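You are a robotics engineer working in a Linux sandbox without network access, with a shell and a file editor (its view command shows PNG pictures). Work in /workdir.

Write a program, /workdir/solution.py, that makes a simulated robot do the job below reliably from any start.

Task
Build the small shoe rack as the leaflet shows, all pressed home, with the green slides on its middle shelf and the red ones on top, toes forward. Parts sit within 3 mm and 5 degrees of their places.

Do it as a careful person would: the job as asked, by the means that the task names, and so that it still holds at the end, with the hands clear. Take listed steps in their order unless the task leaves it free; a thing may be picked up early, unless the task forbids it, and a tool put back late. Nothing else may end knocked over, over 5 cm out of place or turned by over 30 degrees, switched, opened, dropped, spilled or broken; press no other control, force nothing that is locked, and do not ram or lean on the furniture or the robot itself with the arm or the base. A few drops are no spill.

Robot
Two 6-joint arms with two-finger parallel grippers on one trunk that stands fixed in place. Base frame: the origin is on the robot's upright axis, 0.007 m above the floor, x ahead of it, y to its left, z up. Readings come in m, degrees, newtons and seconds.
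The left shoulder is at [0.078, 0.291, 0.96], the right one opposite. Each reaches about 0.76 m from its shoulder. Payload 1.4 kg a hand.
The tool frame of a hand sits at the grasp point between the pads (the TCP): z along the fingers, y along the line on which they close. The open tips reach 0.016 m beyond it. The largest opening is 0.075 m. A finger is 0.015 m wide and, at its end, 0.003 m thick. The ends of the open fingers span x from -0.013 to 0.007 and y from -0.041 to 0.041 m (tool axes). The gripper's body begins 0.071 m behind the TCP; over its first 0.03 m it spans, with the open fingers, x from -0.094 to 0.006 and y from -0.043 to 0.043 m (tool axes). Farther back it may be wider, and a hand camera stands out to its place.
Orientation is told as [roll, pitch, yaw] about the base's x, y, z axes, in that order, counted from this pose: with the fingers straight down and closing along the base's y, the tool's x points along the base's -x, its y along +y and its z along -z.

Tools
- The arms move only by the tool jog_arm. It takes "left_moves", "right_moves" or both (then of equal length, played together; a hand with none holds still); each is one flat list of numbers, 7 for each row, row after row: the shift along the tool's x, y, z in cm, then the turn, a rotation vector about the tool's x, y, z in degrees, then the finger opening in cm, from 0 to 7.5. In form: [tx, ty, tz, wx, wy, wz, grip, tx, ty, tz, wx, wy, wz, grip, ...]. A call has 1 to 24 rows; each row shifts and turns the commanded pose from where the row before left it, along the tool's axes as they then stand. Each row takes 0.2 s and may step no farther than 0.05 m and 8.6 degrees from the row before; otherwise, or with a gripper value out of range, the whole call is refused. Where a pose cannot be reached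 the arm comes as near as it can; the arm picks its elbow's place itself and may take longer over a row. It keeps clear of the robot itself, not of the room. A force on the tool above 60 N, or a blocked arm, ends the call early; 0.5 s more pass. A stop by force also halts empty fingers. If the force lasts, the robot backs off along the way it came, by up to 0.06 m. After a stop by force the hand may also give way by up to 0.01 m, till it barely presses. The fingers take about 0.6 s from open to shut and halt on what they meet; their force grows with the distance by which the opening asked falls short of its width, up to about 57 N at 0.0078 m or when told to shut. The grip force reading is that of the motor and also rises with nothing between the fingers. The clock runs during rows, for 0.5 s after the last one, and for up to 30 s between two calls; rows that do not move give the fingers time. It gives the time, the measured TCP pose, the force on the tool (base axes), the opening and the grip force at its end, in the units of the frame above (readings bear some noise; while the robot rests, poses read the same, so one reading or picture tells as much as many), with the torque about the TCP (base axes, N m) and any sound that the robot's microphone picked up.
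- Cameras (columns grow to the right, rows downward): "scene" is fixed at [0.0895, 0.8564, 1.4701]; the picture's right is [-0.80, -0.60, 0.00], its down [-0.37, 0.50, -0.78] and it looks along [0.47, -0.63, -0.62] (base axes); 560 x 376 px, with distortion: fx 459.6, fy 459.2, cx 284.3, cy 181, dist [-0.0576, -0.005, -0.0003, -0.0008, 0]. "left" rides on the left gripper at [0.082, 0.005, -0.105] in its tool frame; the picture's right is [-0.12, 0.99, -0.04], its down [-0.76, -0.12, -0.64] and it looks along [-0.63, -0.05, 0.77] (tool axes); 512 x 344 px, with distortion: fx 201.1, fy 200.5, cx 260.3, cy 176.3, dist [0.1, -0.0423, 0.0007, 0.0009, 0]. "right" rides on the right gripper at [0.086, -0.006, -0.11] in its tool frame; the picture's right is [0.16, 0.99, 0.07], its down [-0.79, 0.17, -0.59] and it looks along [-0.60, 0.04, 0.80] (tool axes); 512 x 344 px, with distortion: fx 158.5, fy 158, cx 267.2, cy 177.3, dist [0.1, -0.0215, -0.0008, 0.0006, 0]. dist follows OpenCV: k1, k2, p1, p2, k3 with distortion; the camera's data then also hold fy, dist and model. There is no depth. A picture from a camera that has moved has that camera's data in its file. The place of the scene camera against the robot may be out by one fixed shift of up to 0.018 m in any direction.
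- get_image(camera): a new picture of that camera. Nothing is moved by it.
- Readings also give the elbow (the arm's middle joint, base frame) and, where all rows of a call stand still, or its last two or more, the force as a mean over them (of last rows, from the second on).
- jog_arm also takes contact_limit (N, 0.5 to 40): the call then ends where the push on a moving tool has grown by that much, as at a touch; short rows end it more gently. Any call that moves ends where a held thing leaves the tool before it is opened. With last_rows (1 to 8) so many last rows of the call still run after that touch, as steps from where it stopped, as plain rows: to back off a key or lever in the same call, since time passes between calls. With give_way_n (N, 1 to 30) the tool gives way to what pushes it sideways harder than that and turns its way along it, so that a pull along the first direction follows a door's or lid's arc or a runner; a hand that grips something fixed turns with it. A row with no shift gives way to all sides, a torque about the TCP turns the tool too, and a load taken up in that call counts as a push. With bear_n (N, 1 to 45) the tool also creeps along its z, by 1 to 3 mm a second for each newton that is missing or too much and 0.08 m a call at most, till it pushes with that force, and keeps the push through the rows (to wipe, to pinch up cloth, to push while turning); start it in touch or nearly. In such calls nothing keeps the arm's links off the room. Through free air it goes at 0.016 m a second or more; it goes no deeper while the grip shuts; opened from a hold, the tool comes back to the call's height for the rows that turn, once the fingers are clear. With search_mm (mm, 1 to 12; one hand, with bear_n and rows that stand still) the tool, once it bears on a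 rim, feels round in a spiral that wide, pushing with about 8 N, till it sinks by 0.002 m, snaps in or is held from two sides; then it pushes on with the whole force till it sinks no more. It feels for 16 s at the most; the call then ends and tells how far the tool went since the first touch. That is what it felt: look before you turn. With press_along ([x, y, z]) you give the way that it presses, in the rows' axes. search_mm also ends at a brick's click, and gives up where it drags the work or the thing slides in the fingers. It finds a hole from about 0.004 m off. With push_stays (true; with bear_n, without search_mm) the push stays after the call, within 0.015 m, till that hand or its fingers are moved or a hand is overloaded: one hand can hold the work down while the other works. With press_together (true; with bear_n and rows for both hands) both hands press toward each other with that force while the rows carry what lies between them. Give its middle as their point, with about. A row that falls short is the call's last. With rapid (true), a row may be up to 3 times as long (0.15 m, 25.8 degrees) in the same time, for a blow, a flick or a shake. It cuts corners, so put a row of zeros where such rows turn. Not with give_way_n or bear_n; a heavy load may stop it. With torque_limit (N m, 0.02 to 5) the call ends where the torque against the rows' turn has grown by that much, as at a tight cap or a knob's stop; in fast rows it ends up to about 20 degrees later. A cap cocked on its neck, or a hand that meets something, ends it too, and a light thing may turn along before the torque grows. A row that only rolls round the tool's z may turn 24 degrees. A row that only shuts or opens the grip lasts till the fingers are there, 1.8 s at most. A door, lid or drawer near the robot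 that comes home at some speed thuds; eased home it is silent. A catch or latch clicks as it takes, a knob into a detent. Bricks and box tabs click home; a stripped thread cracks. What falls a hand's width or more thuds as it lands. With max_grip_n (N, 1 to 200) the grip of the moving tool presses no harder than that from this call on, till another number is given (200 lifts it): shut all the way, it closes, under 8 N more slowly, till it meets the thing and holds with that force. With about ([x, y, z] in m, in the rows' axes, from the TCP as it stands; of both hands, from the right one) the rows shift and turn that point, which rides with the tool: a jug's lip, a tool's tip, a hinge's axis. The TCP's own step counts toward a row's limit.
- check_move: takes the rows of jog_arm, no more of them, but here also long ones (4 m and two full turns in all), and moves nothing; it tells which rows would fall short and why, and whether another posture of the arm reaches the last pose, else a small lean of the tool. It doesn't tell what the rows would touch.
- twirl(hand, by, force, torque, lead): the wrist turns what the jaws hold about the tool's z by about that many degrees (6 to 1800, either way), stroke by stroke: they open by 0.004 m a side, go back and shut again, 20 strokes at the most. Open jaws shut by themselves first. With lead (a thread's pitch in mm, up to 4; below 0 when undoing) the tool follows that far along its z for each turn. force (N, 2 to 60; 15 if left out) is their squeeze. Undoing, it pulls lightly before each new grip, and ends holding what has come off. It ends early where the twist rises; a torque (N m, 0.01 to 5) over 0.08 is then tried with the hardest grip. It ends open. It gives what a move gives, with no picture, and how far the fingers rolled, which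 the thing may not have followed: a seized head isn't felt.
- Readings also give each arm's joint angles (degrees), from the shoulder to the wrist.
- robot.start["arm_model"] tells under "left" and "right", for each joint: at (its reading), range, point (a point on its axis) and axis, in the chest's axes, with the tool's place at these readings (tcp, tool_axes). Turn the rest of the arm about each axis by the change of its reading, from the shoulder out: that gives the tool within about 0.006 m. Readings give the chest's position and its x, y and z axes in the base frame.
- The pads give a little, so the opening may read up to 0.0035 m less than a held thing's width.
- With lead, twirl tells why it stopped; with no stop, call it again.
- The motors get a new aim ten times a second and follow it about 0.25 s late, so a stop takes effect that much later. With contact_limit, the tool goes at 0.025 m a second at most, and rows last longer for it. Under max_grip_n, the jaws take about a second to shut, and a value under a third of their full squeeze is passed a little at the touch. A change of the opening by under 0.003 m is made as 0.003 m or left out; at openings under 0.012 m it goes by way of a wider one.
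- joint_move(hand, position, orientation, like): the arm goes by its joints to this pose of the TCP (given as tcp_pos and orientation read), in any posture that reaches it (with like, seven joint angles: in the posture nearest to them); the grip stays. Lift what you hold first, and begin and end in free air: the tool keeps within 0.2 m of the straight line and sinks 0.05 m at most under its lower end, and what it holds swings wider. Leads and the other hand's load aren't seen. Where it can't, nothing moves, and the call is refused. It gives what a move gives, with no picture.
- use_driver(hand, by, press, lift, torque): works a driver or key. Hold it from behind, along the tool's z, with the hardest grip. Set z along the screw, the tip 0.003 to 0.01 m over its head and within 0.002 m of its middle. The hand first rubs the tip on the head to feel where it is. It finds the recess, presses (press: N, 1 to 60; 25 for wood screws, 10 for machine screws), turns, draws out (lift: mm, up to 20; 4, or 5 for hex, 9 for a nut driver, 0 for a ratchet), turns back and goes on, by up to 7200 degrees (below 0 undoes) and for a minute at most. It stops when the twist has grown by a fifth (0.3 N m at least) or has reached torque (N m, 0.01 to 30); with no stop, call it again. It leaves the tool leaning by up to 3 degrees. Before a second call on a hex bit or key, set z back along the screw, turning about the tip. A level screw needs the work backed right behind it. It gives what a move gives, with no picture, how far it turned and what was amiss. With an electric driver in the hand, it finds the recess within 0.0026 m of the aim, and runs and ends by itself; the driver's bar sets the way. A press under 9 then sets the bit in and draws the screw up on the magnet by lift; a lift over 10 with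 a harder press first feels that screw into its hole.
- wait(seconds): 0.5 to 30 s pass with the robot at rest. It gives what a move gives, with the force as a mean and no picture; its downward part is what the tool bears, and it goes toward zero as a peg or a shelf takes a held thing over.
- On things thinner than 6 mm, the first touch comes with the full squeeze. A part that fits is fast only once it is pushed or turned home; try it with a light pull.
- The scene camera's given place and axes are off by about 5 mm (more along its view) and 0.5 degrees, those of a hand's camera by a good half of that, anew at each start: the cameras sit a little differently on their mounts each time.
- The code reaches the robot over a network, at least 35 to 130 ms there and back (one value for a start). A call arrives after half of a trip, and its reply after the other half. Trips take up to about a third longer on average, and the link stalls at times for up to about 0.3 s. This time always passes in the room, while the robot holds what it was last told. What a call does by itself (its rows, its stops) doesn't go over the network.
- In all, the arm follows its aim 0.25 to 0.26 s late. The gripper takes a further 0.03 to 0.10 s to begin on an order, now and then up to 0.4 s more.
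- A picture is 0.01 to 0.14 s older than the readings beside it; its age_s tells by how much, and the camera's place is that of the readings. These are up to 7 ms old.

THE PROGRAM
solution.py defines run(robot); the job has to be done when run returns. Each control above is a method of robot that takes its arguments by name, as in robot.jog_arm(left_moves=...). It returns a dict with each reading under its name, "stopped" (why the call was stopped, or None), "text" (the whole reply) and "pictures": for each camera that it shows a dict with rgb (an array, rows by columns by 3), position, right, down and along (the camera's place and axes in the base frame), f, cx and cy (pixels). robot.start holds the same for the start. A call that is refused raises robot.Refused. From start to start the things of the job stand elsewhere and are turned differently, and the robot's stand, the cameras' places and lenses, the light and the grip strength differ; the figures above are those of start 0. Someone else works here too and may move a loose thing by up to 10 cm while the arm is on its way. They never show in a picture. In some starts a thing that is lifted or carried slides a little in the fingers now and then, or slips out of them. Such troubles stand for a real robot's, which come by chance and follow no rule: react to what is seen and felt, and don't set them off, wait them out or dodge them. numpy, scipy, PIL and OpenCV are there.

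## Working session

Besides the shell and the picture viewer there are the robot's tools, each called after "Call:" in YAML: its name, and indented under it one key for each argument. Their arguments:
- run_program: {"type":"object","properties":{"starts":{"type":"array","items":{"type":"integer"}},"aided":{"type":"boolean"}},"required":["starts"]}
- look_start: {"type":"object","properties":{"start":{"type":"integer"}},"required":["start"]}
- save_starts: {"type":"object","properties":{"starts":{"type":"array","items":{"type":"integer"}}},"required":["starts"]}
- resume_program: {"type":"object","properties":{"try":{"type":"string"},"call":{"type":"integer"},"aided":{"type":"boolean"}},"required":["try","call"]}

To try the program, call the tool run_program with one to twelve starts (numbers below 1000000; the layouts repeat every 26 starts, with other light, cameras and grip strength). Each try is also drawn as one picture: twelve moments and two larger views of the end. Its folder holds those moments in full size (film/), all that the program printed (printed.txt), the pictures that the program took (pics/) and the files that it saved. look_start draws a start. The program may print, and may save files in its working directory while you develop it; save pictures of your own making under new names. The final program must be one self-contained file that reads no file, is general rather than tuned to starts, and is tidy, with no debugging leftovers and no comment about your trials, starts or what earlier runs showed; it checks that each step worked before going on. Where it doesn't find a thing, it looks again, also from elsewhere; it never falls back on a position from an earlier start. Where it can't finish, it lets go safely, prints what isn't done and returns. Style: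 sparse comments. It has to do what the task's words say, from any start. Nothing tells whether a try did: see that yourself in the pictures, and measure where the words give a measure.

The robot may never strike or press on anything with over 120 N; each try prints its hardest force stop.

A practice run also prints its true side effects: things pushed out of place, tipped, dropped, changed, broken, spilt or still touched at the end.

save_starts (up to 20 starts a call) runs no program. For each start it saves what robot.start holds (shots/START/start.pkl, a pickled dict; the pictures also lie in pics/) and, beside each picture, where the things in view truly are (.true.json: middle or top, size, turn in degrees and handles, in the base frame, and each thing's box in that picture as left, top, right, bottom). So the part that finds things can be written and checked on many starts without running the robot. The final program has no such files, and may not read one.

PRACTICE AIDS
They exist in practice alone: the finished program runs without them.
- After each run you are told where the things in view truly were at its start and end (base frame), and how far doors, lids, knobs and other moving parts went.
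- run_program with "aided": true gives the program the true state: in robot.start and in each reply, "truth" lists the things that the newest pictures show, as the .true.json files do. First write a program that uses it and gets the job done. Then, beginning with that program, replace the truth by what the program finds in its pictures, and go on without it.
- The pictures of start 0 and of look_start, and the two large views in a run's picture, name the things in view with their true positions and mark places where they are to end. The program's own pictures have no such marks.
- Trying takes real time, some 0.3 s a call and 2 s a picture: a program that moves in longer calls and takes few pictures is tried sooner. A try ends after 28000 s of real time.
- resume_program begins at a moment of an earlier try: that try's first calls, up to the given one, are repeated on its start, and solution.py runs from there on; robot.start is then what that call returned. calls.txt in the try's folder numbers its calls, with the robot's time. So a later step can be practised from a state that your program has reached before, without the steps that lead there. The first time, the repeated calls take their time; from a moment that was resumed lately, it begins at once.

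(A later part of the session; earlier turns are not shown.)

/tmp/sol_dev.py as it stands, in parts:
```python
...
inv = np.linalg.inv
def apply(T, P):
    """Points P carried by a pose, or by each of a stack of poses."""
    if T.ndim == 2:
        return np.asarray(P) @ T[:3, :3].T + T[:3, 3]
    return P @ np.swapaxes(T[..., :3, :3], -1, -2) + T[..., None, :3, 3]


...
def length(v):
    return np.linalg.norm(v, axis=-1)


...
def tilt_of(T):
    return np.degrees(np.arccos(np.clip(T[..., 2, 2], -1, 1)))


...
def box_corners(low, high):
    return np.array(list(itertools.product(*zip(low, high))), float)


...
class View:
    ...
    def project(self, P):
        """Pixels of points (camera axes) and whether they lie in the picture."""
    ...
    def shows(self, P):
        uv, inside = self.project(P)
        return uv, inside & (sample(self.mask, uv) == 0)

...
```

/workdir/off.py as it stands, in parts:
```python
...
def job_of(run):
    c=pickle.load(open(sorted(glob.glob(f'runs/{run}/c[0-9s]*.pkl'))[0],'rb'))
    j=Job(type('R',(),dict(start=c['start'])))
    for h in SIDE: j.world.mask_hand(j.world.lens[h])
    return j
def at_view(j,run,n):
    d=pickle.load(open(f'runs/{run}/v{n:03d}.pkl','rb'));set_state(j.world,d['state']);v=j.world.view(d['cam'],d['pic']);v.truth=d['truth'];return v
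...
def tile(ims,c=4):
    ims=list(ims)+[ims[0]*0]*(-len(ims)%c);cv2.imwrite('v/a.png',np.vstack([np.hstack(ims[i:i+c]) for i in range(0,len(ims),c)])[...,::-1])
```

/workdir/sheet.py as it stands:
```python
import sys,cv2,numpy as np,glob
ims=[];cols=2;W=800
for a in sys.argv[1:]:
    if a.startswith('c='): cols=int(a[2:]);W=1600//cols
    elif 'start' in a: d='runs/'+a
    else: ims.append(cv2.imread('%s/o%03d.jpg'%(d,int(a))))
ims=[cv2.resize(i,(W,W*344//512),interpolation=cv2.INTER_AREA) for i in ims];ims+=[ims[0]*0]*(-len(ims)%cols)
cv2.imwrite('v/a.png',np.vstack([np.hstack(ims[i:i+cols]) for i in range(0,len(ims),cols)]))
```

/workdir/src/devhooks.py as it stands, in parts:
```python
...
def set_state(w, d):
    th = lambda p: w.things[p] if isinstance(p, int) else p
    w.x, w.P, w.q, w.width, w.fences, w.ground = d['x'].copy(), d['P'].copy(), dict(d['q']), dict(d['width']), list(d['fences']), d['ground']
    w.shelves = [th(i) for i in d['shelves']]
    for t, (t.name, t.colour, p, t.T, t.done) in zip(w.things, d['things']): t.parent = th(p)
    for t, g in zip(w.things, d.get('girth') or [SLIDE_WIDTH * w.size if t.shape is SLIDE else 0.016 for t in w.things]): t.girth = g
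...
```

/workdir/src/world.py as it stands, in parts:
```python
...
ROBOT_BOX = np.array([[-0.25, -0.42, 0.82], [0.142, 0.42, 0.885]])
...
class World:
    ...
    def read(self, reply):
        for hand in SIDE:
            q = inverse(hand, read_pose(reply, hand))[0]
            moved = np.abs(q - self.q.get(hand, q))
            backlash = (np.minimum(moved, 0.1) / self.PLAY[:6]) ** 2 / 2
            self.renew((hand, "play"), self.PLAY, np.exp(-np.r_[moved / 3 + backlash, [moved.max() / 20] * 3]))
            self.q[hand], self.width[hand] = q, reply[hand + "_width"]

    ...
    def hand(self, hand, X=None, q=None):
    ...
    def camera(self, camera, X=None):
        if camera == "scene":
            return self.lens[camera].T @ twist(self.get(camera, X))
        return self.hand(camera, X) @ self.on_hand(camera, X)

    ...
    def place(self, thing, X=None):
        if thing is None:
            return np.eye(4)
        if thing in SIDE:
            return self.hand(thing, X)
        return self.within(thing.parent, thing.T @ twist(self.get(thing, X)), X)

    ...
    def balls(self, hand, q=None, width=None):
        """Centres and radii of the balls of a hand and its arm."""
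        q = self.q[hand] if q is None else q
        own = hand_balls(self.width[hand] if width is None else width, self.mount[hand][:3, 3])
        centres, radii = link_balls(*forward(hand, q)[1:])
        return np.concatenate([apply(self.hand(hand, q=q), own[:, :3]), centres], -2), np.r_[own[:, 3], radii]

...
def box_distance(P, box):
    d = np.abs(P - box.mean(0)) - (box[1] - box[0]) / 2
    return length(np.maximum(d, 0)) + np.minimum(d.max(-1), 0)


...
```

```bash
cd /workdir && cat src/eyes.py src/devhooks.py; cat t21.py off.py
```

```text
# ---------------------------------------------------------------- finding things

# Places to look round from (for the left hand, mirrored for the right): x, y, z, heading, tilt.
LOOKOUTS = [(0.36, 0.37, 1.05, -8, 24), (0.40, 0.17, 1.08, -28, 32), (0.33, 0.20, 1.03, 25, 12), (0.50, 0.30, 1.03, -60, 38),
            (0.24, 0.42, 1.02, 0, 2), (0.54, 0.36, 1.05, 10, 36)]


def lookout(hand, n):
    x, y, z, heading, tilt = LOOKOUTS[n]
    return pose(tool_axes(SIDE[hand] * heading, tilt), (x, SIDE[hand] * y, z))


def lying(thing):
    """The ways in which a thing may lie on the work."""
    if thing.shape is TUBE:
        return [pose(ry(90), (-TUBE_LENGTH / 2, 0, TUBE_RADIUS))]
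    return [shift(z=SHELF_HEIGHT if thing.shape is SHELF else 0.0)]


class Eyes:
    def __init__(self, robot, world, arms):
        self.robot, self.world, self.arms = robot, world, arms
        self.gauged = {"scene"}

    def view(self, camera):
        return self.world.view(camera, self.robot.get_image(camera=camera)["pictures"][camera])

    def tour(self):
        """Pictures of all cameras, with the free hands at one lookout after another."""
        world, arms = self.world, self.arms
        for n in range(len(LOOKOUTS)):
            for hand in SIDE:
                q = world.joints_for(hand, lookout(hand, n))[0]
                if not world.held(hand) and arms.room(hand, q, world.obstacles(hand), OPEN) > 0.04:
                    arms.opening[hand] = OPEN
                    with contextlib.suppress(Trouble):
                        arms.travel(hand, lookout(hand, n))
            yield [self.view(camera) for camera in ("scene", *SIDE)]

    def survey(self):
        """Finds all things and, from the shelves' patterns, the errors of arms and cameras."""
        world = self.world
        colours = {camera: {} for camera in world.lens}

        def scan(view):
            for shelf in set(world.shelves) & self.scan(view):
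                colours[view.camera][shelf] = np.median(colour_of(view, shelf, shelf.fit), 0)

        for hand in SIDE:
            world.see_fingers(world.lens[hand])
            world.mask_hand(world.lens[hand])
        scan(world.lens["scene"])
        for n, views in enumerate(self.tour()):
            for view in views:
                scan(view)
            compared = [seen for seen in colours.values() if len(seen) == 3]
            if n >= 2 and compared and len(world.known()) == len(world.things) and all(colours[hand] for hand in SIDE):
                break
        else:
            missing = {thing.name for thing in world.things if not thing.placed()}
            raise Trouble("not found: " + (", ".join(missing) or "a clear view of the shelves"))
        tone = {shelf: sum(seen[shelf] for seen in compared) for shelf in world.shelves}
        blue = min(tone, key=lambda shelf: tone[shelf] @ [1, -1])
        world.shelves = [blue] + sorted(set(tone) - {blue}, key=lambda shelf: tone[shelf] @ [1, 0.5])
        for shelf, colour in zip(world.shelves, ("blue", "cream", "pink")):
            shelf.name, shelf.colour = colour + " shelf", colour
        world.rest(blue, lying(blue)[0], True)
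        world.mark_out()

    def review(self):
        """Looks round till every thing has been seen again, where it was or elsewhere."""
        world, seen = self.world, set()
        for thing in world.known():
            if thing.root() is thing:
                world.stir(thing, 3, 2)
        for views in self.tour():
            for view in views:
                seen |= self.scan(view, seen | {thing.root() for thing in seen})
            if all(thing in seen or thing.done or thing.parent in (*SIDE, world.block) for thing in world.things):
                return

    def scan(self, view, sure=()):
        """The things that a picture shows; those that aren't where they were are looked for all over it."""
        world, seen = self.world, set()
        fits = {shelf: shelf.placed() and world.match(view, shelf) for shelf in world.shelves}
        for shelf in sorted((s for s in fits if fits[s]), key=lambda s: -fits[s].count * fits[s].share ** 4):
            if world.locate(view, shelf):
                seen.add(shelf)
                self.gauged.add(view.camera)
        if view.camera not in self.gauged and any(shelf.placed() for shelf in world.shelves):
            return seen
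        for thing in world.things:
            if thing in seen or thing.shape is TUBE and (thing.done or thing.parent is world.block):
                continue
            found = world.locate(view, thing) if thing.placed() else False
            if found is False and thing.parent not in SIDE and not thing.done and thing not in sure:
                found = world.search(view, thing, lying(thing))
            if found:
                seen.add(thing)
        return seen

    def look(self, cameras, things, wary=False):
        """Takes new pictures and returns the things that they show. If wary, what is held is expected to have slipped."""
        world, seen, denied = self.world, set(), set()
        views = [self.view(camera) for camera in cameras]
        for thing in world.known():
            if thing.root() is thing:
                world.stir(thing, 0.3, 0.3 if thing.parent in SIDE else 0.15)
        anchors = [shelf for shelf in world.shelves if shelf.parent not in SIDE]
        slipping = [thing for thing in things if wary and thing.parent in SIDE]
        for group in (anchors, [thing for thing in things if thing not in anchors + slipping]):
            for view, thing in itertools.product(views, group):
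                found = world.locate(view, thing) if thing.placed() else None
                if found:
                    seen |= {thing, thing.root()}
                elif found is False:
                    denied.add((view, thing))
        for thing in things:
            doubted = thing in slipping or any((view, thing) in denied for view in views)
            if doubted and (thing.root() not in seen or thing.parent in SIDE or thing.shape is SLIDE):
                if self.follow(thing, sorted(views, key=lambda view: (view, thing) not in denied)):
                    seen |= {thing, thing.root()}
            if thing in slipping and thing in seen and thing.shape is TUBE and world.see_foot(views, thing):
                self.follow(thing, views)
        return seen

    def follow(self, thing, views):
        """Looks ever farther round a thing's place, and keeps the place on which the pictures agree best."""
        world, root, held = self.world, thing.root(), thing.parent in SIDE
        before = world.snapshot(root)
        best = 0, before
        for n, (mm, deg) in enumerate([(2, 2.5), (6, 8), (10, 20)] if held else [(0, 0), (3, 2), (8, 8)]):
            world.stir(root, mm, deg)
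            fits = [world.locate(view, thing) and thing.fit for view in views]
            merit = 0.85 ** n * sum(0.5 if fit is None else fit and fit.share ** 4 for fit in fits)
            if any(fits) and merit > best[0]:
                best = merit, world.snapshot(root)
            world.restore(root, before)
            if False not in fits and all(fit.share > 0.8 * held for fit in fits if fit):
                break
        world.restore(root, best[1])
        return best[0] > 0

    def confirm(self, cameras, things):
        seen = self.look(cameras, things, True)
        for thing in things:
            if thing.root() not in seen:
                raise Trouble(f"the {thing.name} isn't seen where it should be")

    def sight(self, camera, poses, things, focus):
        """Information on how two things stand to each other that a camera would get from each of the poses."""
        world, lens, doubt = self.world, self.world.lens[camera], 0
        for thing in things:
            own = thing.shape.marks
            P = apply(world.place(thing), own * world.size)
            ray = P - poses[:, None, :3, 3]
            eyes = np.repeat(poses[:, :3, 3], len(P), 0)
            shown = lens.shows(apply(inv(poses), P))[1]
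            shown &= ~hidden(eyes, eyes + ray.reshape(-1, 3), *world.screens(camera, [thing])).reshape(shown.shape)
            weight = shown * (lens.f[0] / np.maximum(length(ray), 0.15) / 0.2) ** 2 / len(P)
            if thing.shape is SHELF:
                weight *= np.clip(-3 * unit(ray)[..., 2] - 0.5, 0.02, 1) ** 2
            weight *= np.clip(5 * shown.mean(1, keepdims=True) - 1.5, 0, 1)
            across = np.eye(3) - unit(ray)[..., None] * unit(ray)[..., None, :]
            J = point_motion(P - focus)
            doubt = doubt + inv(np.einsum("pia,np,npij,pjb->nab", J, weight, across, J, optimize=True) + np.diag(spread(30, 3) ** -2))
        return inv(doubt)

    def vantage(self, hand, things, spots):
        """A pose from which this hand's camera best helps the others to see how two things meet at the spots."""
        world, focus, n = self.world, spots.mean(0), 4000
        heading, tilt, roll, far = world.rng.uniform([-150, 15, -70, 0.13], [150, 100, 70, 0.45], (n, 4)).T
        axes = tool_axes(heading, tilt) @ rz(roll + 90)
        cameras = pose(axes @ rot(world.rng.normal([0.1, 0, 0], [0.25, 0.35, 0], (n, 3))), focus - far[:, None] * axes[..., 2])
        poses = cameras @ inv(world.on_hand(hand))
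        q, room = world.joints_for(hand, poses)
        keep = np.flatnonzero(room > 8)
        keep = keep[self.arms.room(hand, q[keep], world.obstacles(hand), OPEN) > 0.035][:300]
        if not len(keep):
            return None
        info = self.sight(hand, cameras[keep], things, focus)
        for camera in world.lens:
            info += 0.3 * self.sight(camera, world.camera(camera)[None], things, focus)
        J = point_motion(spots - focus) * [[1], [1], [0.5]]
        error = np.sqrt(np.einsum("pia,nab,pib->n", J, inv(info), J) / len(spots))
        return poses[keep[np.argmin(error * (1 + length(q[keep] - world.q[hand]) / 600))]]


# ---- dev only
import sys, pickle, time, traceback, copy
np.set_printoptions(precision=4, suppress=True, linewidth=200)
LOG = dict(t=0.0, n=0, truth=[], views=[], calls=[], moves=[])
def log(*a):
    if a[0] != '  view': flush()
    print('[%5.0f #%d]' % (LOG['t'], len(LOG['calls'])), *a, file=open('log.txt', 'a'))
def mm(v): return (np.asarray(v) * 1000).round(1)
def pd(T): d = untwist(T); return '%s %s' % (mm(d[:3]), np.degrees(d[3:]).round(2))
class Spy:
    def __init__(s, r): s.r = r; s.start = r.start; s.Refused = r.Refused; LOG['truth'] = r.start.get('truth') or []; 
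    def jog_arm(s, **k):
        r = s.r.jog_arm(**k); LOG['t'] = r['time']
        ex = [l for l in r['text'].split('\n') if not l.startswith(('left_', 'right_', 'time', 'chest', 'stops so', 'stopped')) and 'joints allow' not in l]
        if ex or r['stopped']: log('ROBOT', r['stopped'], ex)
        LOG['calls'].append({a: b for a, b in r.items() if a not in ('pictures', 'truth', 'text')})
        return r
    def joint_move(s, **k):
        try: r = s.r.joint_move(**k)
        except s.Refused as e: log('ROBOT refused', e); LOG['calls'].append(k); raise
        LOG['t'] = r['time']; LOG['calls'].append({a: b for a, b in r.items() if a not in ('pictures', 'truth', 'text')})
        if r['stopped']: log('ROBOT', r['stopped'])
        return r
    def get_image(s, **k):
        r = s.r.get_image(**k); LOG['truth'] = r.get('truth') or []; LOG['calls'].append(k); return r
def state(w):
    ix = lambda p: w.things.index(p) if isinstance(p, Thing) else p
    return dict(x=w.x.copy(), P=w.P.copy(), q=dict(w.q), width=dict(w.width), fences=list(w.fences), ground=getattr(w, 'ground', None), shelves=[ix(t) for t in w.shelves],
                things=[(t.name, t.colour, ix(t.parent), t.T, t.done) for t in w.things], girth=[t.girth for t in w.things])
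def flush():
    for v in LOG['views']:
        im = cv2.resize(v.rgb, None, fx=2, fy=2, interpolation=cv2.INTER_CUBIC)
        for ok, f in v.drawn:
            for u, m in zip(f.uv, f.met): cv2.circle(im, tuple(int(a) for a in u * 2 + 1), 1, ((0, 255, 0) if ok else (255, 255, 0)) if m else (255, 0, 0), -1)
        cv2.imwrite('o%03d.jpg' % v.n, (im if v.camera == 'scene' else im[::-1, ::-1])[..., ::-1])
        log('  view', v.n, v.camera, ' '.join(v.notes))
    LOG['views'] = []
def hook():
    ov, om, ol, os_, osend = World.view, World.match, World.locate, World.search, Arms.send
    def view(w, camera, picture):
        any(u.notes for u in LOG['views']) and flush(); v = ov(w, camera, picture); LOG['n'] += 1; v.n = LOG['n']; v.drawn = []; v.notes = []; LOG['views'].append(v)
        pickle.dump(dict(cam=camera, pic=picture, state=state(w), truth=LOG['truth'], t=LOG['t'], call=len(LOG['calls'])), open('v%03d.pkl' % v.n, 'wb'))
        return v
    def match(w, v, t): w.last = om(w, v, t); return w.last
    def locate(w, v, t, *a, **k):
        r = ol(w, v, t, *a, **k); f = w.last
        if f and hasattr(v, 'notes'):
            v.notes.append('%s%s%d(%d,%.2f,%.1f)' % ('' if r else '!', t.name[:2] if 'block' not in t.name else 'BL', w.things.index(t), f.count, f.share, getattr(f, 'surprise', 0)))
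            if f.count: v.drawn.append((r, f))
        return r
    def search(w, v, t, *a, **k):
        r = os_(w, v, t, *a, **k)
        if hasattr(v, 'notes'):
            v.notes.append('S:%s%d=%s' % (t.name[:2], w.things.index(t), r and '%d,%.2f' % (t.fit.count, t.fit.share)))
            if r: v.drawn.append((r, t.fit))
        return r
    def send(a, paths, *r, **k):
        flush(); a0, q0 = dict(a.aim), dict(a.world.q)
        try: osend(a, paths, *r, **k)
        finally: LOG['moves'] += [(h, sys._getframe(1).f_code.co_name, a0[h], q0[h], a.aim[h], a.world.q[h], np.array(p), a.force[h], LOG['t']) for h, p in paths.items()]
    World.view, World.match, World.locate, World.search, Arms.send = view, match, locate, search, send
def compare(w, truth):
    out = []
    for t in w.known():
        T = w.place(t); c = apply(T, t.shape.middle * w.size)
        o = [u for u in truth if t.name in u['name'] and ('block' in t.name) == ('block' in u['name'])]
        if o and t.shape is not TUBE:
            u = min(o, key=lambda u: length(c - u['centre']))
            out.append('%s %s %.1f' % (t.name[:3], mm(c - u['centre']).round(0), wrap(yaw_of(T) - u['yaw'], 360 if t.shape is SLIDE else 180)))
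    return ' | '.join(out)

def set_state(w, d):
    th = lambda p: w.things[p] if isinstance(p, int) else p
    w.x, w.P, w.q, w.width, w.fences, w.ground = d['x'].copy(), d['P'].copy(), dict(d['q']), dict(d['width']), list(d['fences']), d['ground']
    w.shelves = [th(i) for i in d['shelves']]
    for t, (t.name, t.colour, p, t.T, t.done) in zip(w.things, d['things']): t.parent = th(p)
    for t, g in zip(w.things, d.get('girth') or [SLIDE_WIDTH * w.size if t.shape is SLIDE else 0.016 for t in w.things]): t.girth = g
def checkpoint(job, name):
    a = job.arms; log('CHECKPOINT', name)
    pickle.dump(dict(state=state(job.world), arms={k: v for k, v in vars(a).items() if k not in ('robot', 'world', 'reply')}, start={k: v for k, v in a.robot.start.items() if k != 'truth'}, call=len(LOG['calls'])), open('c%s.pkl' % name, 'wb'))
def dev_job(robot):
    hook(); robot = Spy(robot)
    if 'RESUME' not in globals():
        job = Job(robot); job.eyes.survey(); flush()
        if robot.start.get('truth'): log(compare(job.world, robot.start['truth']), job.world.size)
        return job
    import base64, zlib
    c = pickle.loads(zlib.decompress(base64.b64decode(RESUME))); robot.start = c['start']; LOG['calls'] = [None] * c['call']
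    job = Job(robot)
    for h in SIDE: job.world.mask_hand(job.world.lens[h])
    set_state(job.world, c['state']); vars(job.arms).update(c['arms'])
    return job
def trace(cls, *names):
    def wrap_(f, n):
        def g(s, *a, **k):
            flush(); log('>', n, *[x if isinstance(x, str) else '%s%d' % (x.name, s.world.things.index(x)) if isinstance(x, Thing) else 'tilt %.0f' % (180 - tilt_of(x.T)) if isinstance(x, Grip) else '' for x in a])
            return f(s, *a, **k)
        return g
    for n in names: setattr(cls, n, wrap_(getattr(cls, n), n))
def finish():
    flush(); pickle.dump(LOG['calls'], open('calls.pkl', 'wb')); pickle.dump(LOG['moves'], open('moves.pkl', 'wb')); print('t %.0f cpu %.0f calls %d' % (LOG['t'], time.process_time(), len(LOG['calls'])))
"""clearance along the moves: run view t0 t1"""
exec(open('off.py').read())
run=sys.argv[1];j=job_of(run);w=j.world;at_view(j,run,int(sys.argv[2]))
M=pickle.load(open(f'runs/{run}/moves.pkl','rb'));C={c['time']:c for c in pickle.load(open(f'runs/{run}/calls.pkl','rb')) if c and 'time' in c}
for h,name,a0,q0,a1,q1,p,f,t in M:
    if float(sys.argv[3])<=t<=float(sys.argv[4]):
        c,r=w.balls(h,p,C[t][h+'_width']);out=[]
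        for th in w.known():
            if th.parent==h: continue
            d=np.min([box_distance(apply(inv(w.place(th)),c),b*w.size) for b in th.shape.boxes],0)-r
            if d.min()<0.012: k,b=np.unravel_index(d.argmin(),d.shape);out.append('%s%d:%.0f(row %d/%d ball %d)'%(th.name[:3],w.things.index(th),1000*d.min(),k,len(p),b))
        T=w.hand(h,q=q1);print(t,h[0],name,T[:3,3].round(3),'tilt %.0f'%(180-tilt_of(T)),q1.round(),f,out)
"""Offline replay helpers."""
import os,sys
os.environ['MODS']='kin shapes cam world arms eyes plan job devhooks';os.environ['OMP_NUM_THREADS']=os.environ['OPENBLAS_NUM_THREADS']='1'
exec(open('/workdir/dev.py').read())
def log(*a): print(*a)
def job_of(run):
    c=pickle.load(open(sorted(glob.glob(f'runs/{run}/c[0-9s]*.pkl'))[0],'rb'))
    j=Job(type('R',(),dict(start=c['start'])))
    for h in SIDE: j.world.mask_hand(j.world.lens[h])
    return j
def at_view(j,run,n):
    d=pickle.load(open(f'runs/{run}/v{n:03d}.pkl','rb'));set_state(j.world,d['state']);v=j.world.view(d['cam'],d['pic']);v.truth=d['truth'];return v
def overlay(w,v,things=None,k=2,fits=()):
    im=cv2.resize(v.rgb,None,fx=k,fy=k,interpolation=cv2.INTER_CUBIC)
    for t in (w.known() if things is None else things):
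        T=scaled(inv(w.camera(v.camera))@w.place(t),1/w.size);uv,ok=v.project(apply(T,t.shape.edges(inv(T)[:3,3])[:,:3]))
        for u in uv[ok]: cv2.circle(im,tuple(int(a) for a in (u+.5)*k),0 if k<3 else 1,(255,0,255),-1)
    for f in fits:
        if f and f.count:
            for u,m in zip(f.uv,f.met): cv2.circle(im,tuple(int(a) for a in (u+.5)*k),1,(0,255,0) if m else (255,0,0),-1)
    cv2.drawContours(im,[c*k for c in cv2.findContours(v.mask,cv2.RETR_LIST,cv2.CHAIN_APPROX_SIMPLE)[0]],-1,(255,255,0))
    return im if v.camera=='scene' else im[::-1,::-1]
def crop(w,v,th,size=400,extra=None,fit=None):
    T=scaled(inv(w.camera(v.camera))@w.place(th),1/w.size);uv,ok=v.project(apply(T,th.shape.edges(inv(T)[:3,3])[:,:3]))
    c=((uv.min(0)+uv.max(0))/2);r=np.ptp(uv,axis=0).max()*.62;k=size/2/r
    im=cv2.warpAffine(v.rgb,np.array([[k,0,size/2-k*c[0]],[0,k,size/2-k*c[1]]]),(size,size),flags=cv2.INTER_CUBIC)
    im=np.uint8(255*(im/255)**.7)
    if fit is None:
        for u in uv[ok]: cv2.circle(im,tuple(int(round(a)) for a in (u-c)*k+size/2),1,(255,0,255),-1)
    elif fit and fit.count:
        for u,m in zip(fit.uv,fit.met): cv2.circle(im,tuple(int(round(a)) for a in (u-c)*k+size/2),1,(0,0,255) if m else (255,0,255),-1)
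    return im if v.camera=='scene' else im[::-1,::-1]
def tile(ims,c=4):
    ims=list(ims)+[ims[0]*0]*(-len(ims)%c);cv2.imwrite('v/a.png',np.vstack([np.hstack(ims[i:i+c]) for i in range(0,len(ims),c)])[...,::-1])
```

```bash
cd /workdir && python t21.py 034_start127 171 400 436; cat > t24.py <<'E'
exec(open('off.py').read())
run='034_start127';j=job_of(run);w=j.world;at_view(j,run,171)
M=pickle.load(open(f'runs/{run}/moves.pkl','rb'))
for h,name,a0,q0,a1,q1,p,f,t in M:
    if 409<=t<=416 or 428<t<435:
        print(t,name);
        for q in p[::max(1,len(p)//6)]:
            c,r=w.balls(h,q,0.075);d=box_distance(c,ROBOT_BOX)-r;print('  ',q.round(0),w.hand(h,q=q)[:3,3].round(3),round(1000*d.min()),d.argmin(),c[d.argmin()].round(3), 'cam',c[47].round(3))
print(w.place(w.slides[0]), w.floor)
E
python t24.py; ls runs/034_start127 | grep -v '^[ov][0-9]' | head -40; python sheet.py c=2 034_start127 171 172 173 175
```

```text
400.3 l glide [0.557 0.156 0.971] tilt 30 [-16.  39.  55.  54.  -9.  16.] [-4.1  0.7 -1.2] ['cre0:2(row 0/4 ball 1)']
402.1 r glide [ 0.561 -0.03   0.969] tilt 40 [27. 44. 52. 47. -1.  1.] [-3.1 -1.9 -1.4] ['cre0:1(row 0/4 ball 0)']
407.5 l travel [0.22  0.429 1.051] tilt 28 [ 39. -28. 109.  68.  -1.  -0.] [ 0.5 -0.2  0.3] []
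410.6 r travel [ 0.328 -0.284  0.881] tilt 45 [  6. -24. 156.   6.  -9.  10.] [-0.2  1.   0.9] []
413.3 r glide [ 0.318 -0.279  0.832] tilt 41 [  6. -14. 161.  -6.  -7.   9.] [ 1.2 -2.5  3.9] []
415.3 l glide [0.219 0.43  1.051] tilt 28 [ 39. -28. 109.  68.  -1.  -0.] [ 0.2 -0.8 -0.8] []
417.3 r glide [ 0.316 -0.281  0.885] tilt 41 [  6. -25. 153.  14.  -7.   9.] [ 0.2  0.5 -1.6] []
419.8 l travel [0.361 0.37  1.049] tilt 24 [ 14.  -3.  90.  67. -10.  21.] [-1.4  0.1 -2.5] []
426.6 l travel [0.219 0.429 1.049] tilt 28 [ 39. -28. 109.  68.  -0.  -0.] [0.3 0.5 0.9] []
428.8 r travel [ 0.356 -0.282  0.849] tilt 45 [  5.  -9. 155.  -8.  -7.   7.] [-0.4  0.8  1.5] []
431.1 r glide [ 0.356 -0.282  0.815] tilt 45 [  5.  -0. 159. -21.  -7.   7.] [ 0.6 -1.2  1.4] []
433.8 r glide [ 0.356 -0.281  0.78 ] tilt 45 [  6.  12. 161. -35.  -7.   7.] [-0.1  0.1  0.8] ['pin2:7(row 5/6 ball 18)', 'gre4:5(row 5/6 ball 13)']
435.6 r glide [ 0.359 -0.28   0.782] tilt 45 [  6.  12. 161. -35.  -7.   7.] [-0.2  0.4 -0.2] ['pin2:6(row 1/2 ball 12)', 'gre4:5(row 0/2 ball 13)']
410.6 travel
   [26. 39. 59. 45. -1.  2.] [ 0.555 -0.052  0.971] 70 51 [ 0.108 -0.277  1.001] cam [ 0.433 -0.123  1.006]
   [23. 30. 73. 39. -3.  3.] [ 0.54  -0.091  0.976] 75 51 [ 0.103 -0.282  1.006] cam [ 0.412 -0.153  1.009]
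   [20. 22. 86. 34. -4.  4.] [ 0.519 -0.127  0.976] 78 51 [ 0.097 -0.286  1.009] cam [ 0.387 -0.18   1.007]
   [18. 14. 98. 29. -5.  5.] [ 0.494 -0.161  0.971] 80 51 [ 0.091 -0.29   1.011] cam [ 0.358 -0.204  1.   ]
   [ 15.   6. 110.  24.  -6.   6.] [ 0.466 -0.19   0.962] 81 51 [ 0.085 -0.293  1.012] cam [ 0.328 -0.225  0.989]
   [ 13.  -1. 121.  20.  -6.   7.] [ 0.437 -0.217  0.949] 82 51 [ 0.079 -0.296  1.013] cam [ 0.296 -0.244  0.974]
   [ 11.  -8. 131.  15.  -7.   8.] [ 0.406 -0.24   0.933] 81 51 [ 0.072 -0.298  1.012] cam [ 0.264 -0.259  0.956]
   [  9. -15. 141.  11.  -8.   9.] [ 0.375 -0.261  0.915] 80 51 [ 0.067 -0.299  1.011] cam [ 0.232 -0.271  0.936]
   [  7. -21. 151.   7.  -9.   9.] [ 0.344 -0.278  0.894] 43 47 [ 0.2   -0.281  0.913] cam [ 0.2   -0.281  0.913]
   [  6. -24. 156.   5.  -9.  10.] [ 0.329 -0.286  0.882] 24 47 [ 0.184 -0.285  0.901] cam [ 0.184 -0.285  0.901]
413.3 glide
   [  6. -23. 157.   4.  -9.   9.] [ 0.328 -0.284  0.877] 23 47 [ 0.184 -0.285  0.897] cam [ 0.184 -0.285  0.897]
   [  6. -21. 159.  -1.  -9.   9.] [ 0.328 -0.284  0.863] 21 47 [ 0.184 -0.286  0.883] cam [ 0.184 -0.286  0.883]
   [  6. -17. 161.  -6.  -9.   9.] [ 0.328 -0.284  0.85 ] 21 47 [ 0.184 -0.286  0.869] cam [ 0.184 -0.286  0.869]
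   [  6. -13. 163. -12.  -9.   9.] [ 0.328 -0.284  0.836] 21 47 [ 0.184 -0.286  0.856] cam [ 0.184 -0.286  0.856]
   [  6.  -9. 165. -18.  -9.   9.] [ 0.328 -0.284  0.822] 21 47 [ 0.184 -0.286  0.842] cam [ 0.184 -0.286  0.842]
   [  6.  -6. 165. -21.  -9.   9.] [ 0.328 -0.284  0.815] 21 47 [ 0.184 -0.286  0.835] cam [ 0.184 -0.286  0.835]
415.3 glide
   [ 39. -28. 109.  68.  -1.  -0.] [0.22  0.429 1.052] 76 51 [0.056 0.297 1.007] cam [0.116 0.357 1.116]
428.8 travel
   [  5. -17. 154.   3.  -7.   8.] [ 0.338 -0.281  0.868] 33 47 [ 0.195 -0.287  0.893] cam [ 0.195 -0.287  0.893]
   [  5.  -9. 156.  -9.  -6.   7.] [ 0.358 -0.282  0.849] 51 47 [ 0.214 -0.289  0.869] cam [ 0.214 -0.289  0.869]
431.1 glide
   [  5.  -9. 156. -10.  -7.   7.] [ 0.357 -0.283  0.846] 50 47 [ 0.213 -0.288  0.867] cam [ 0.213 -0.288  0.867]
   [  5.  -5. 157. -14.  -7.   7.] [ 0.357 -0.283  0.834] 50 47 [ 0.213 -0.288  0.854] cam [ 0.213 -0.288  0.854]
   [  5.  -2. 159. -19.  -7.   7.] [ 0.357 -0.283  0.822] 50 47 [ 0.213 -0.287  0.842] cam [ 0.213 -0.287  0.842]
   [  5.   0. 159. -22.  -8.   7.] [ 0.357 -0.283  0.816] 50 47 [ 0.213 -0.287  0.835] cam [ 0.213 -0.287  0.835]
433.8 glide
   [  5.   1. 159. -22.  -7.   7.] [ 0.357 -0.283  0.813] 50 47 [ 0.213 -0.287  0.834] cam [ 0.213 -0.287  0.834]
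   [  5.   3. 160. -25.  -7.   7.] [ 0.357 -0.283  0.806] 50 47 [ 0.213 -0.287  0.826] cam [ 0.213 -0.287  0.826]
   [  5.   6. 160. -28.  -7.   7.] [ 0.357 -0.282  0.799] 50 47 [ 0.213 -0.287  0.819] cam [ 0.213 -0.287  0.819]
   [  5.   8. 161. -31.  -7.   7.] [ 0.357 -0.282  0.792] 50 47 [ 0.213 -0.287  0.812] cam [ 0.213 -0.287  0.812]
   [  5.  11. 161. -35.  -8.   7.] [ 0.357 -0.282  0.784] 52 47 [ 0.213 -0.287  0.804] cam [ 0.213 -0.287  0.804]
   [  5.  12. 161. -36.  -8.   7.] [ 0.357 -0.282  0.781] 53 47 [ 0.213 -0.287  0.801] cam [ 0.213 -0.287  0.801]
[[-0.9962 -0.0869 -0.0001  0.3442]
 [ 0.0869 -0.9962 -0.0001 -0.2856]
 [-0.0001 -0.0001  1.      0.7555]
 [ 0.      0.      0.      1.    ]] 0.7550556005337269
c0.pkl
c1.pkl
c2.pkl
c3.pkl
c4.pkl
c5.pkl
c6.pkl
calls.pkl
calls.txt
cs0.pkl
cs1.pkl
cs2.pkl
cs3.pkl
cs4.pkl
cs5.pkl
film
film.png
log.txt
moves.pkl
pics
printed.txt
solution.py
```

View /workdir/v/a.png

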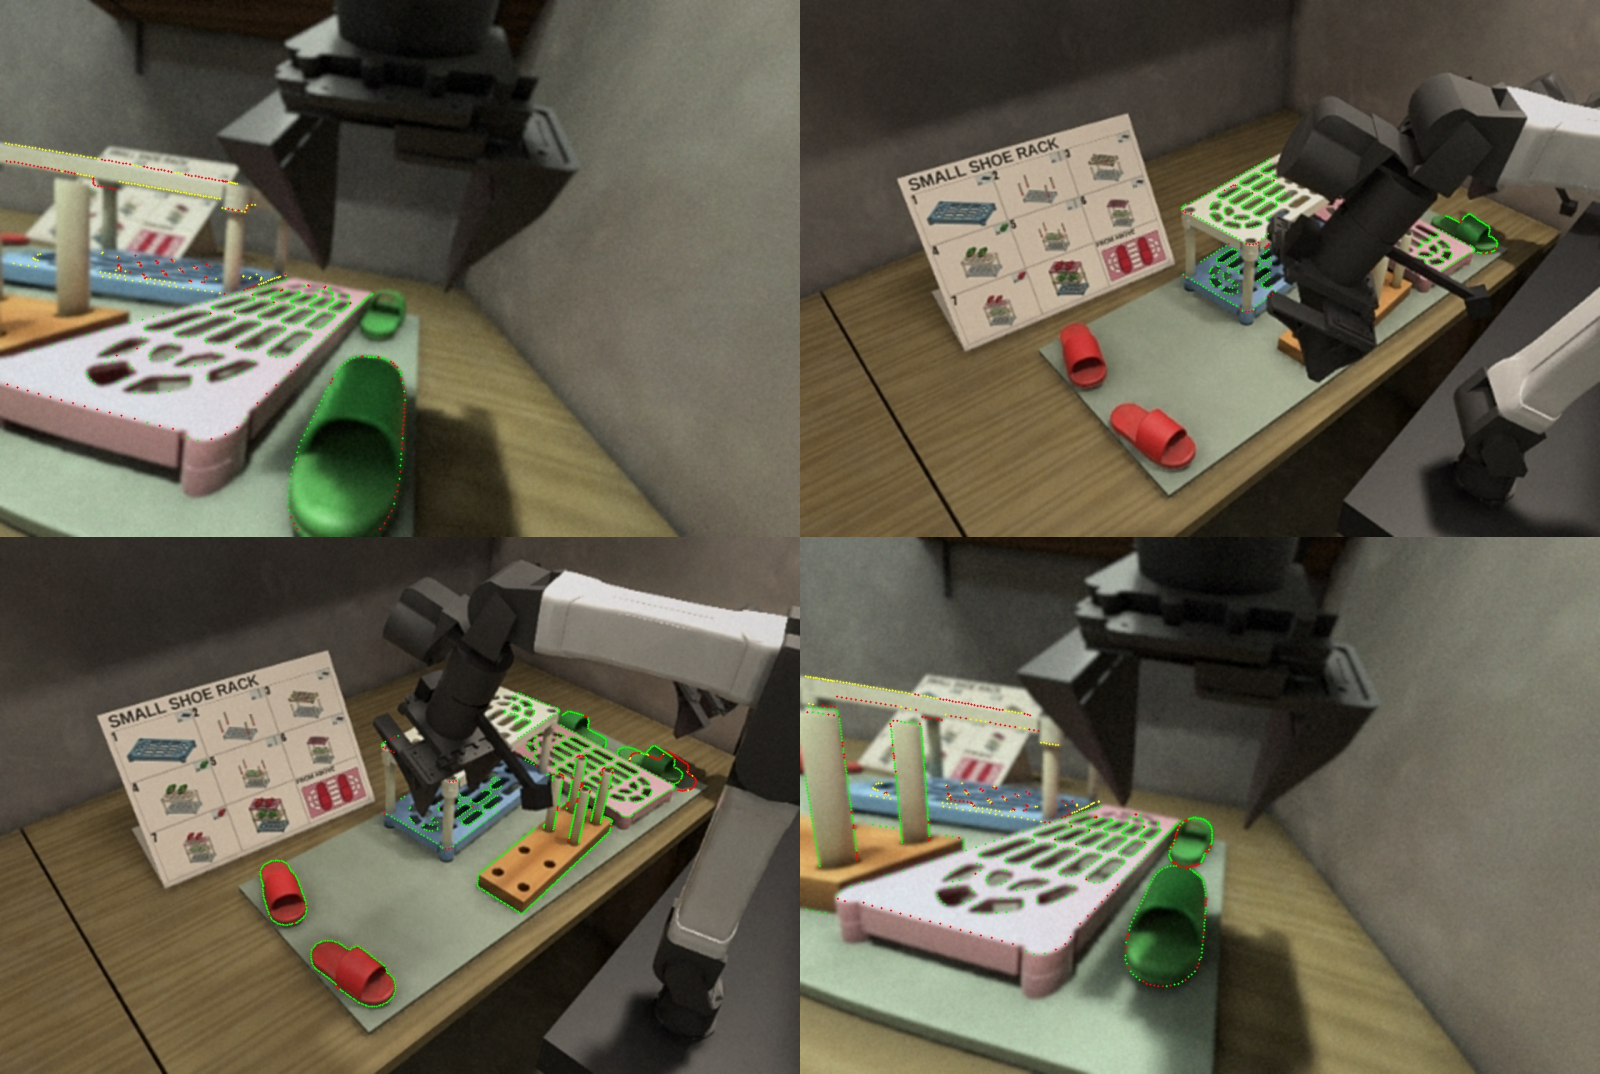

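```bash
cd /workdir && cat > t24.py <<'E'
exec(open('off.py').read())
rows=[]
for d in sorted(glob.glob('runs/0[23]*')):
    run=d[5:]
    if not os.path.exists(d+'/moves.pkl') or not glob.glob(f'runs/{run}/c[0-9s]*.pkl'): continue
    try:
        j=job_of(run);w=j.world;set_state(w,pickle.load(open(sorted(glob.glob(d+'/v*.pkl'))[-1],'rb'))['state'])
        M=pickle.load(open(f'runs/{run}/moves.pkl','rb'))
        for h,name,a0,q0,a1,q1,p,f,t in M:
            c,r=w.balls(h,p,0.075);c=c[:,47];k=(c[:,0]<0.21)&(c[:,2]<0.89)
            if k.any():
                i=np.flatnonzero(k)[c[k,0].argmin()];rows.append((c[i,0],run,t,h,name,c[i].round(3),c[k,2].min().round(3),round(180-tilt_of(w.hand(h,q=p[i])))))
    except Exception as e: print(run,repr(e)[:50])
for r in sorted(rows,key=lambda r:r[0])[:25]: print(*r[1:])
E
python t24.py; python - <<'E'
import cv2,numpy as np
im=cv2.imread('/workdir/start0/pics/000_scene.png');import glob
fs=sorted(glob.glob('/workdir/runs/034_start127/film/*'));print(fs)
E
```

```text
034_start125 343.1 left glide [0.063 0.515 0.857] 0.857 15
034_start125 345.8 left grip [0.063 0.515 0.857] 0.857 15
034_start125 347.7 left glide [0.063 0.514 0.878] 0.864 14
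032_start69 389.4 left glide [0.129 0.55  0.865] 0.863 15
032_start69 392.8 left grip [0.129 0.55  0.865] 0.865 15
032_start69 387.7 left glide [0.13  0.551 0.861] 0.861 15
032_start69 394.6 left glide [0.131 0.552 0.871] 0.871 14
034_start126 352.7 left glide [0.173 0.505 0.888] 0.874 15
034_start126 346.6 left glide [0.173 0.506 0.885] 0.866 15
034_start126 350.9 left grip [0.173 0.506 0.866] 0.866 15
034_start127 417.3 right glide [ 0.174 -0.286  0.881] 0.868 41
032_start71 397.7 right glide [ 0.182 -0.462  0.889] 0.889 0
032_start71 392.2 right glide [ 0.182 -0.461  0.886] 0.882 1
032_start71 395.9 right grip [ 0.183 -0.46   0.882] 0.882 1
034_start127 413.3 right glide [ 0.183 -0.287  0.835] 0.835 45
031_start5 1004.6 right glide [ 0.189 -0.384  0.884] 0.884 1
034_start129 406.6 left glide [0.189 0.528 0.849] 0.846 24
034_start129 410.0 left grip [0.189 0.528 0.849] 0.849 24
034_start114 1007.0 left glide [0.189 0.386 0.872] 0.869 16
034_start114 1009.4 left grip [0.189 0.386 0.872] 0.872 16
034_start129 411.9 left glide [0.189 0.528 0.888] 0.852 24
031_start5 1006.5 right glide [ 0.189 -0.383  0.886] 0.886 1
031_start5 1008.7 right grip [ 0.19  -0.383  0.889] 0.889 1
034_start117 923.9 right glide [ 0.19  -0.311  0.876] 0.874 14
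034_start117 927.1 right grip [ 0.19  -0.311  0.876] 0.876 14
['/workdir/runs/034_start127/film/00_0s.png', '/workdir/runs/034_start127/film/01_56s.png', '/workdir/runs/034_start127/film/02_138s.png', '/workdir/runs/034_start127/film/03_216s.png', '/workdir/runs/034_start127/film/04_295s.png', '/workdir/runs/034_start127/film/05_331s.png', '/workdir/runs/034_start127/film/06_411s.png', '/workdir/runs/034_start127/film/07_465s.png', '/workdir/runs/034_start127/film/08_483s.png', '/workdir/runs/034_start127/film/09_522s.png', '/workdir/runs/034_start127/film/10_549s.png', '/workdir/runs/034_start127/film/11_574s.png']
```

View /workdir/runs/034_start127/film.png

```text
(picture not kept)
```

```bash
cd /workdir && cat > t24.py <<'E'
exec(open('off.py').read())
rows=[]
for run in ['034_start125','034_start107','034_start114','032_start71']:
    j=job_of(run);w=j.world
    for f in sorted(glob.glob(f'runs/{run}/v*.pkl')):
        d=pickle.load(open(f,'rb'))
        if d['cam']=='scene': continue
        set_state(w,d['state']);C=w.camera(d['cam'])
        P=np.array([[0.15,y,0.85] for y in np.linspace(-.42,.42,15)])
        ok=w.lens[d['cam']].shows(apply(inv(C),P))[1]
        if ok.sum()>3: rows.append((ok.sum()-20*abs(C[2,3]-.85),run,int(f[-7:-4]),C[:3,3].round(2)))
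rows.sort(key=lambda r:-r[0]);ims=[];last=[]
for r in rows:
    if any(length(r[3]-l)<0.05 for l in last): continue
    last.append(r[3]);print(r)
    j=job_of(r[1]);w=j.world;v=at_view(j,r[1],r[2]);im=cv2.resize(np.uint8(255*(v.rgb/255)**.5),None,fx=1.5,fy=1.5)
    c=box_corners(*ROBOT_BOX)
    for a in c:
        for b in c:
            if (a!=b).sum()==1:
                uv,ok=v.project(apply(inv(w.camera(v.camera)),np.linspace(a,b,40)))
                for u in uv[ok]: cv2.circle(im,tuple(int(x) for x in u*1.5),1,(255,0,255),-1)
    ims.append(im[::-1,::-1])
    if len(ims)==4: break
tile(ims,2)
E
python t24.py
```

```text
(np.float64(10.862444980821996), '034_start114', 380, array([0.39, 0.52, 0.84]))
(np.float64(10.45213534344754), '032_start71', 169, array([ 0.28, -0.33,  0.88]))
(np.float64(9.055724962658738), '034_start107', 14, array([0.28, 0.39, 0.9 ]))
(np.float64(9.02483084567739), '032_start71', 117, array([ 0.32, -0.65,  0.9 ]))
```

View /workdir/v/a.png

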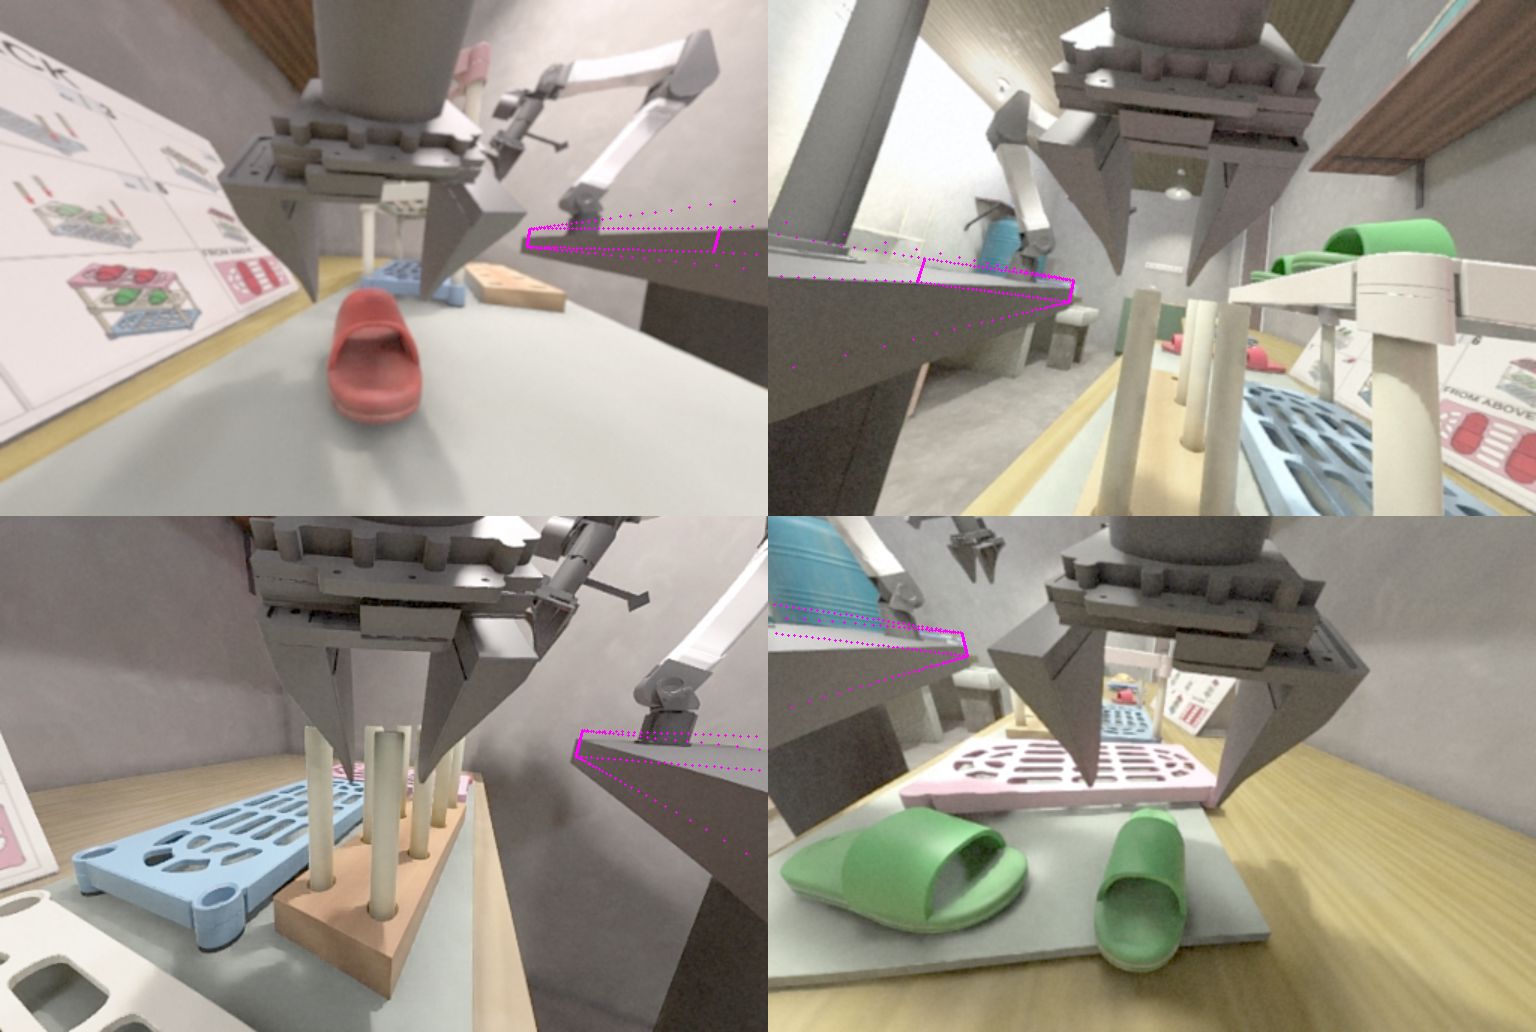

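```bash
cd /workdir && cat > t24.py <<'E'
exec(open('off.py').read())
B=np.array(eval(sys.argv[1]));ims=[]
for run,n in [('034_start114',380),('032_start71',169),('034_start107',14),('034_start127',173)]:
    j=job_of(run);w=j.world;v=at_view(j,run,n);im=cv2.resize(np.uint8(255*(v.rgb/255)**.5),None,fx=1.5,fy=1.5)
    c=box_corners(*B)
    for a in c:
        for b in c:
            if (a!=b).sum()==1:
                uv,ok=v.project(apply(inv(w.camera(v.camera)),np.linspace(a,b,40)))
                for u in uv[ok]: cv2.circle(im,tuple(int(x) for x in u*1.5),1,(255,0,255),-1)
    ims.append(im[-516:,-768:] if v.camera=='scene' else im[::-1,::-1])
tile(ims,2)
E
python t24.py "[[-0.25,-0.42,0.80],[0.15,0.42,0.86]]"
```

```text
(no output)
```

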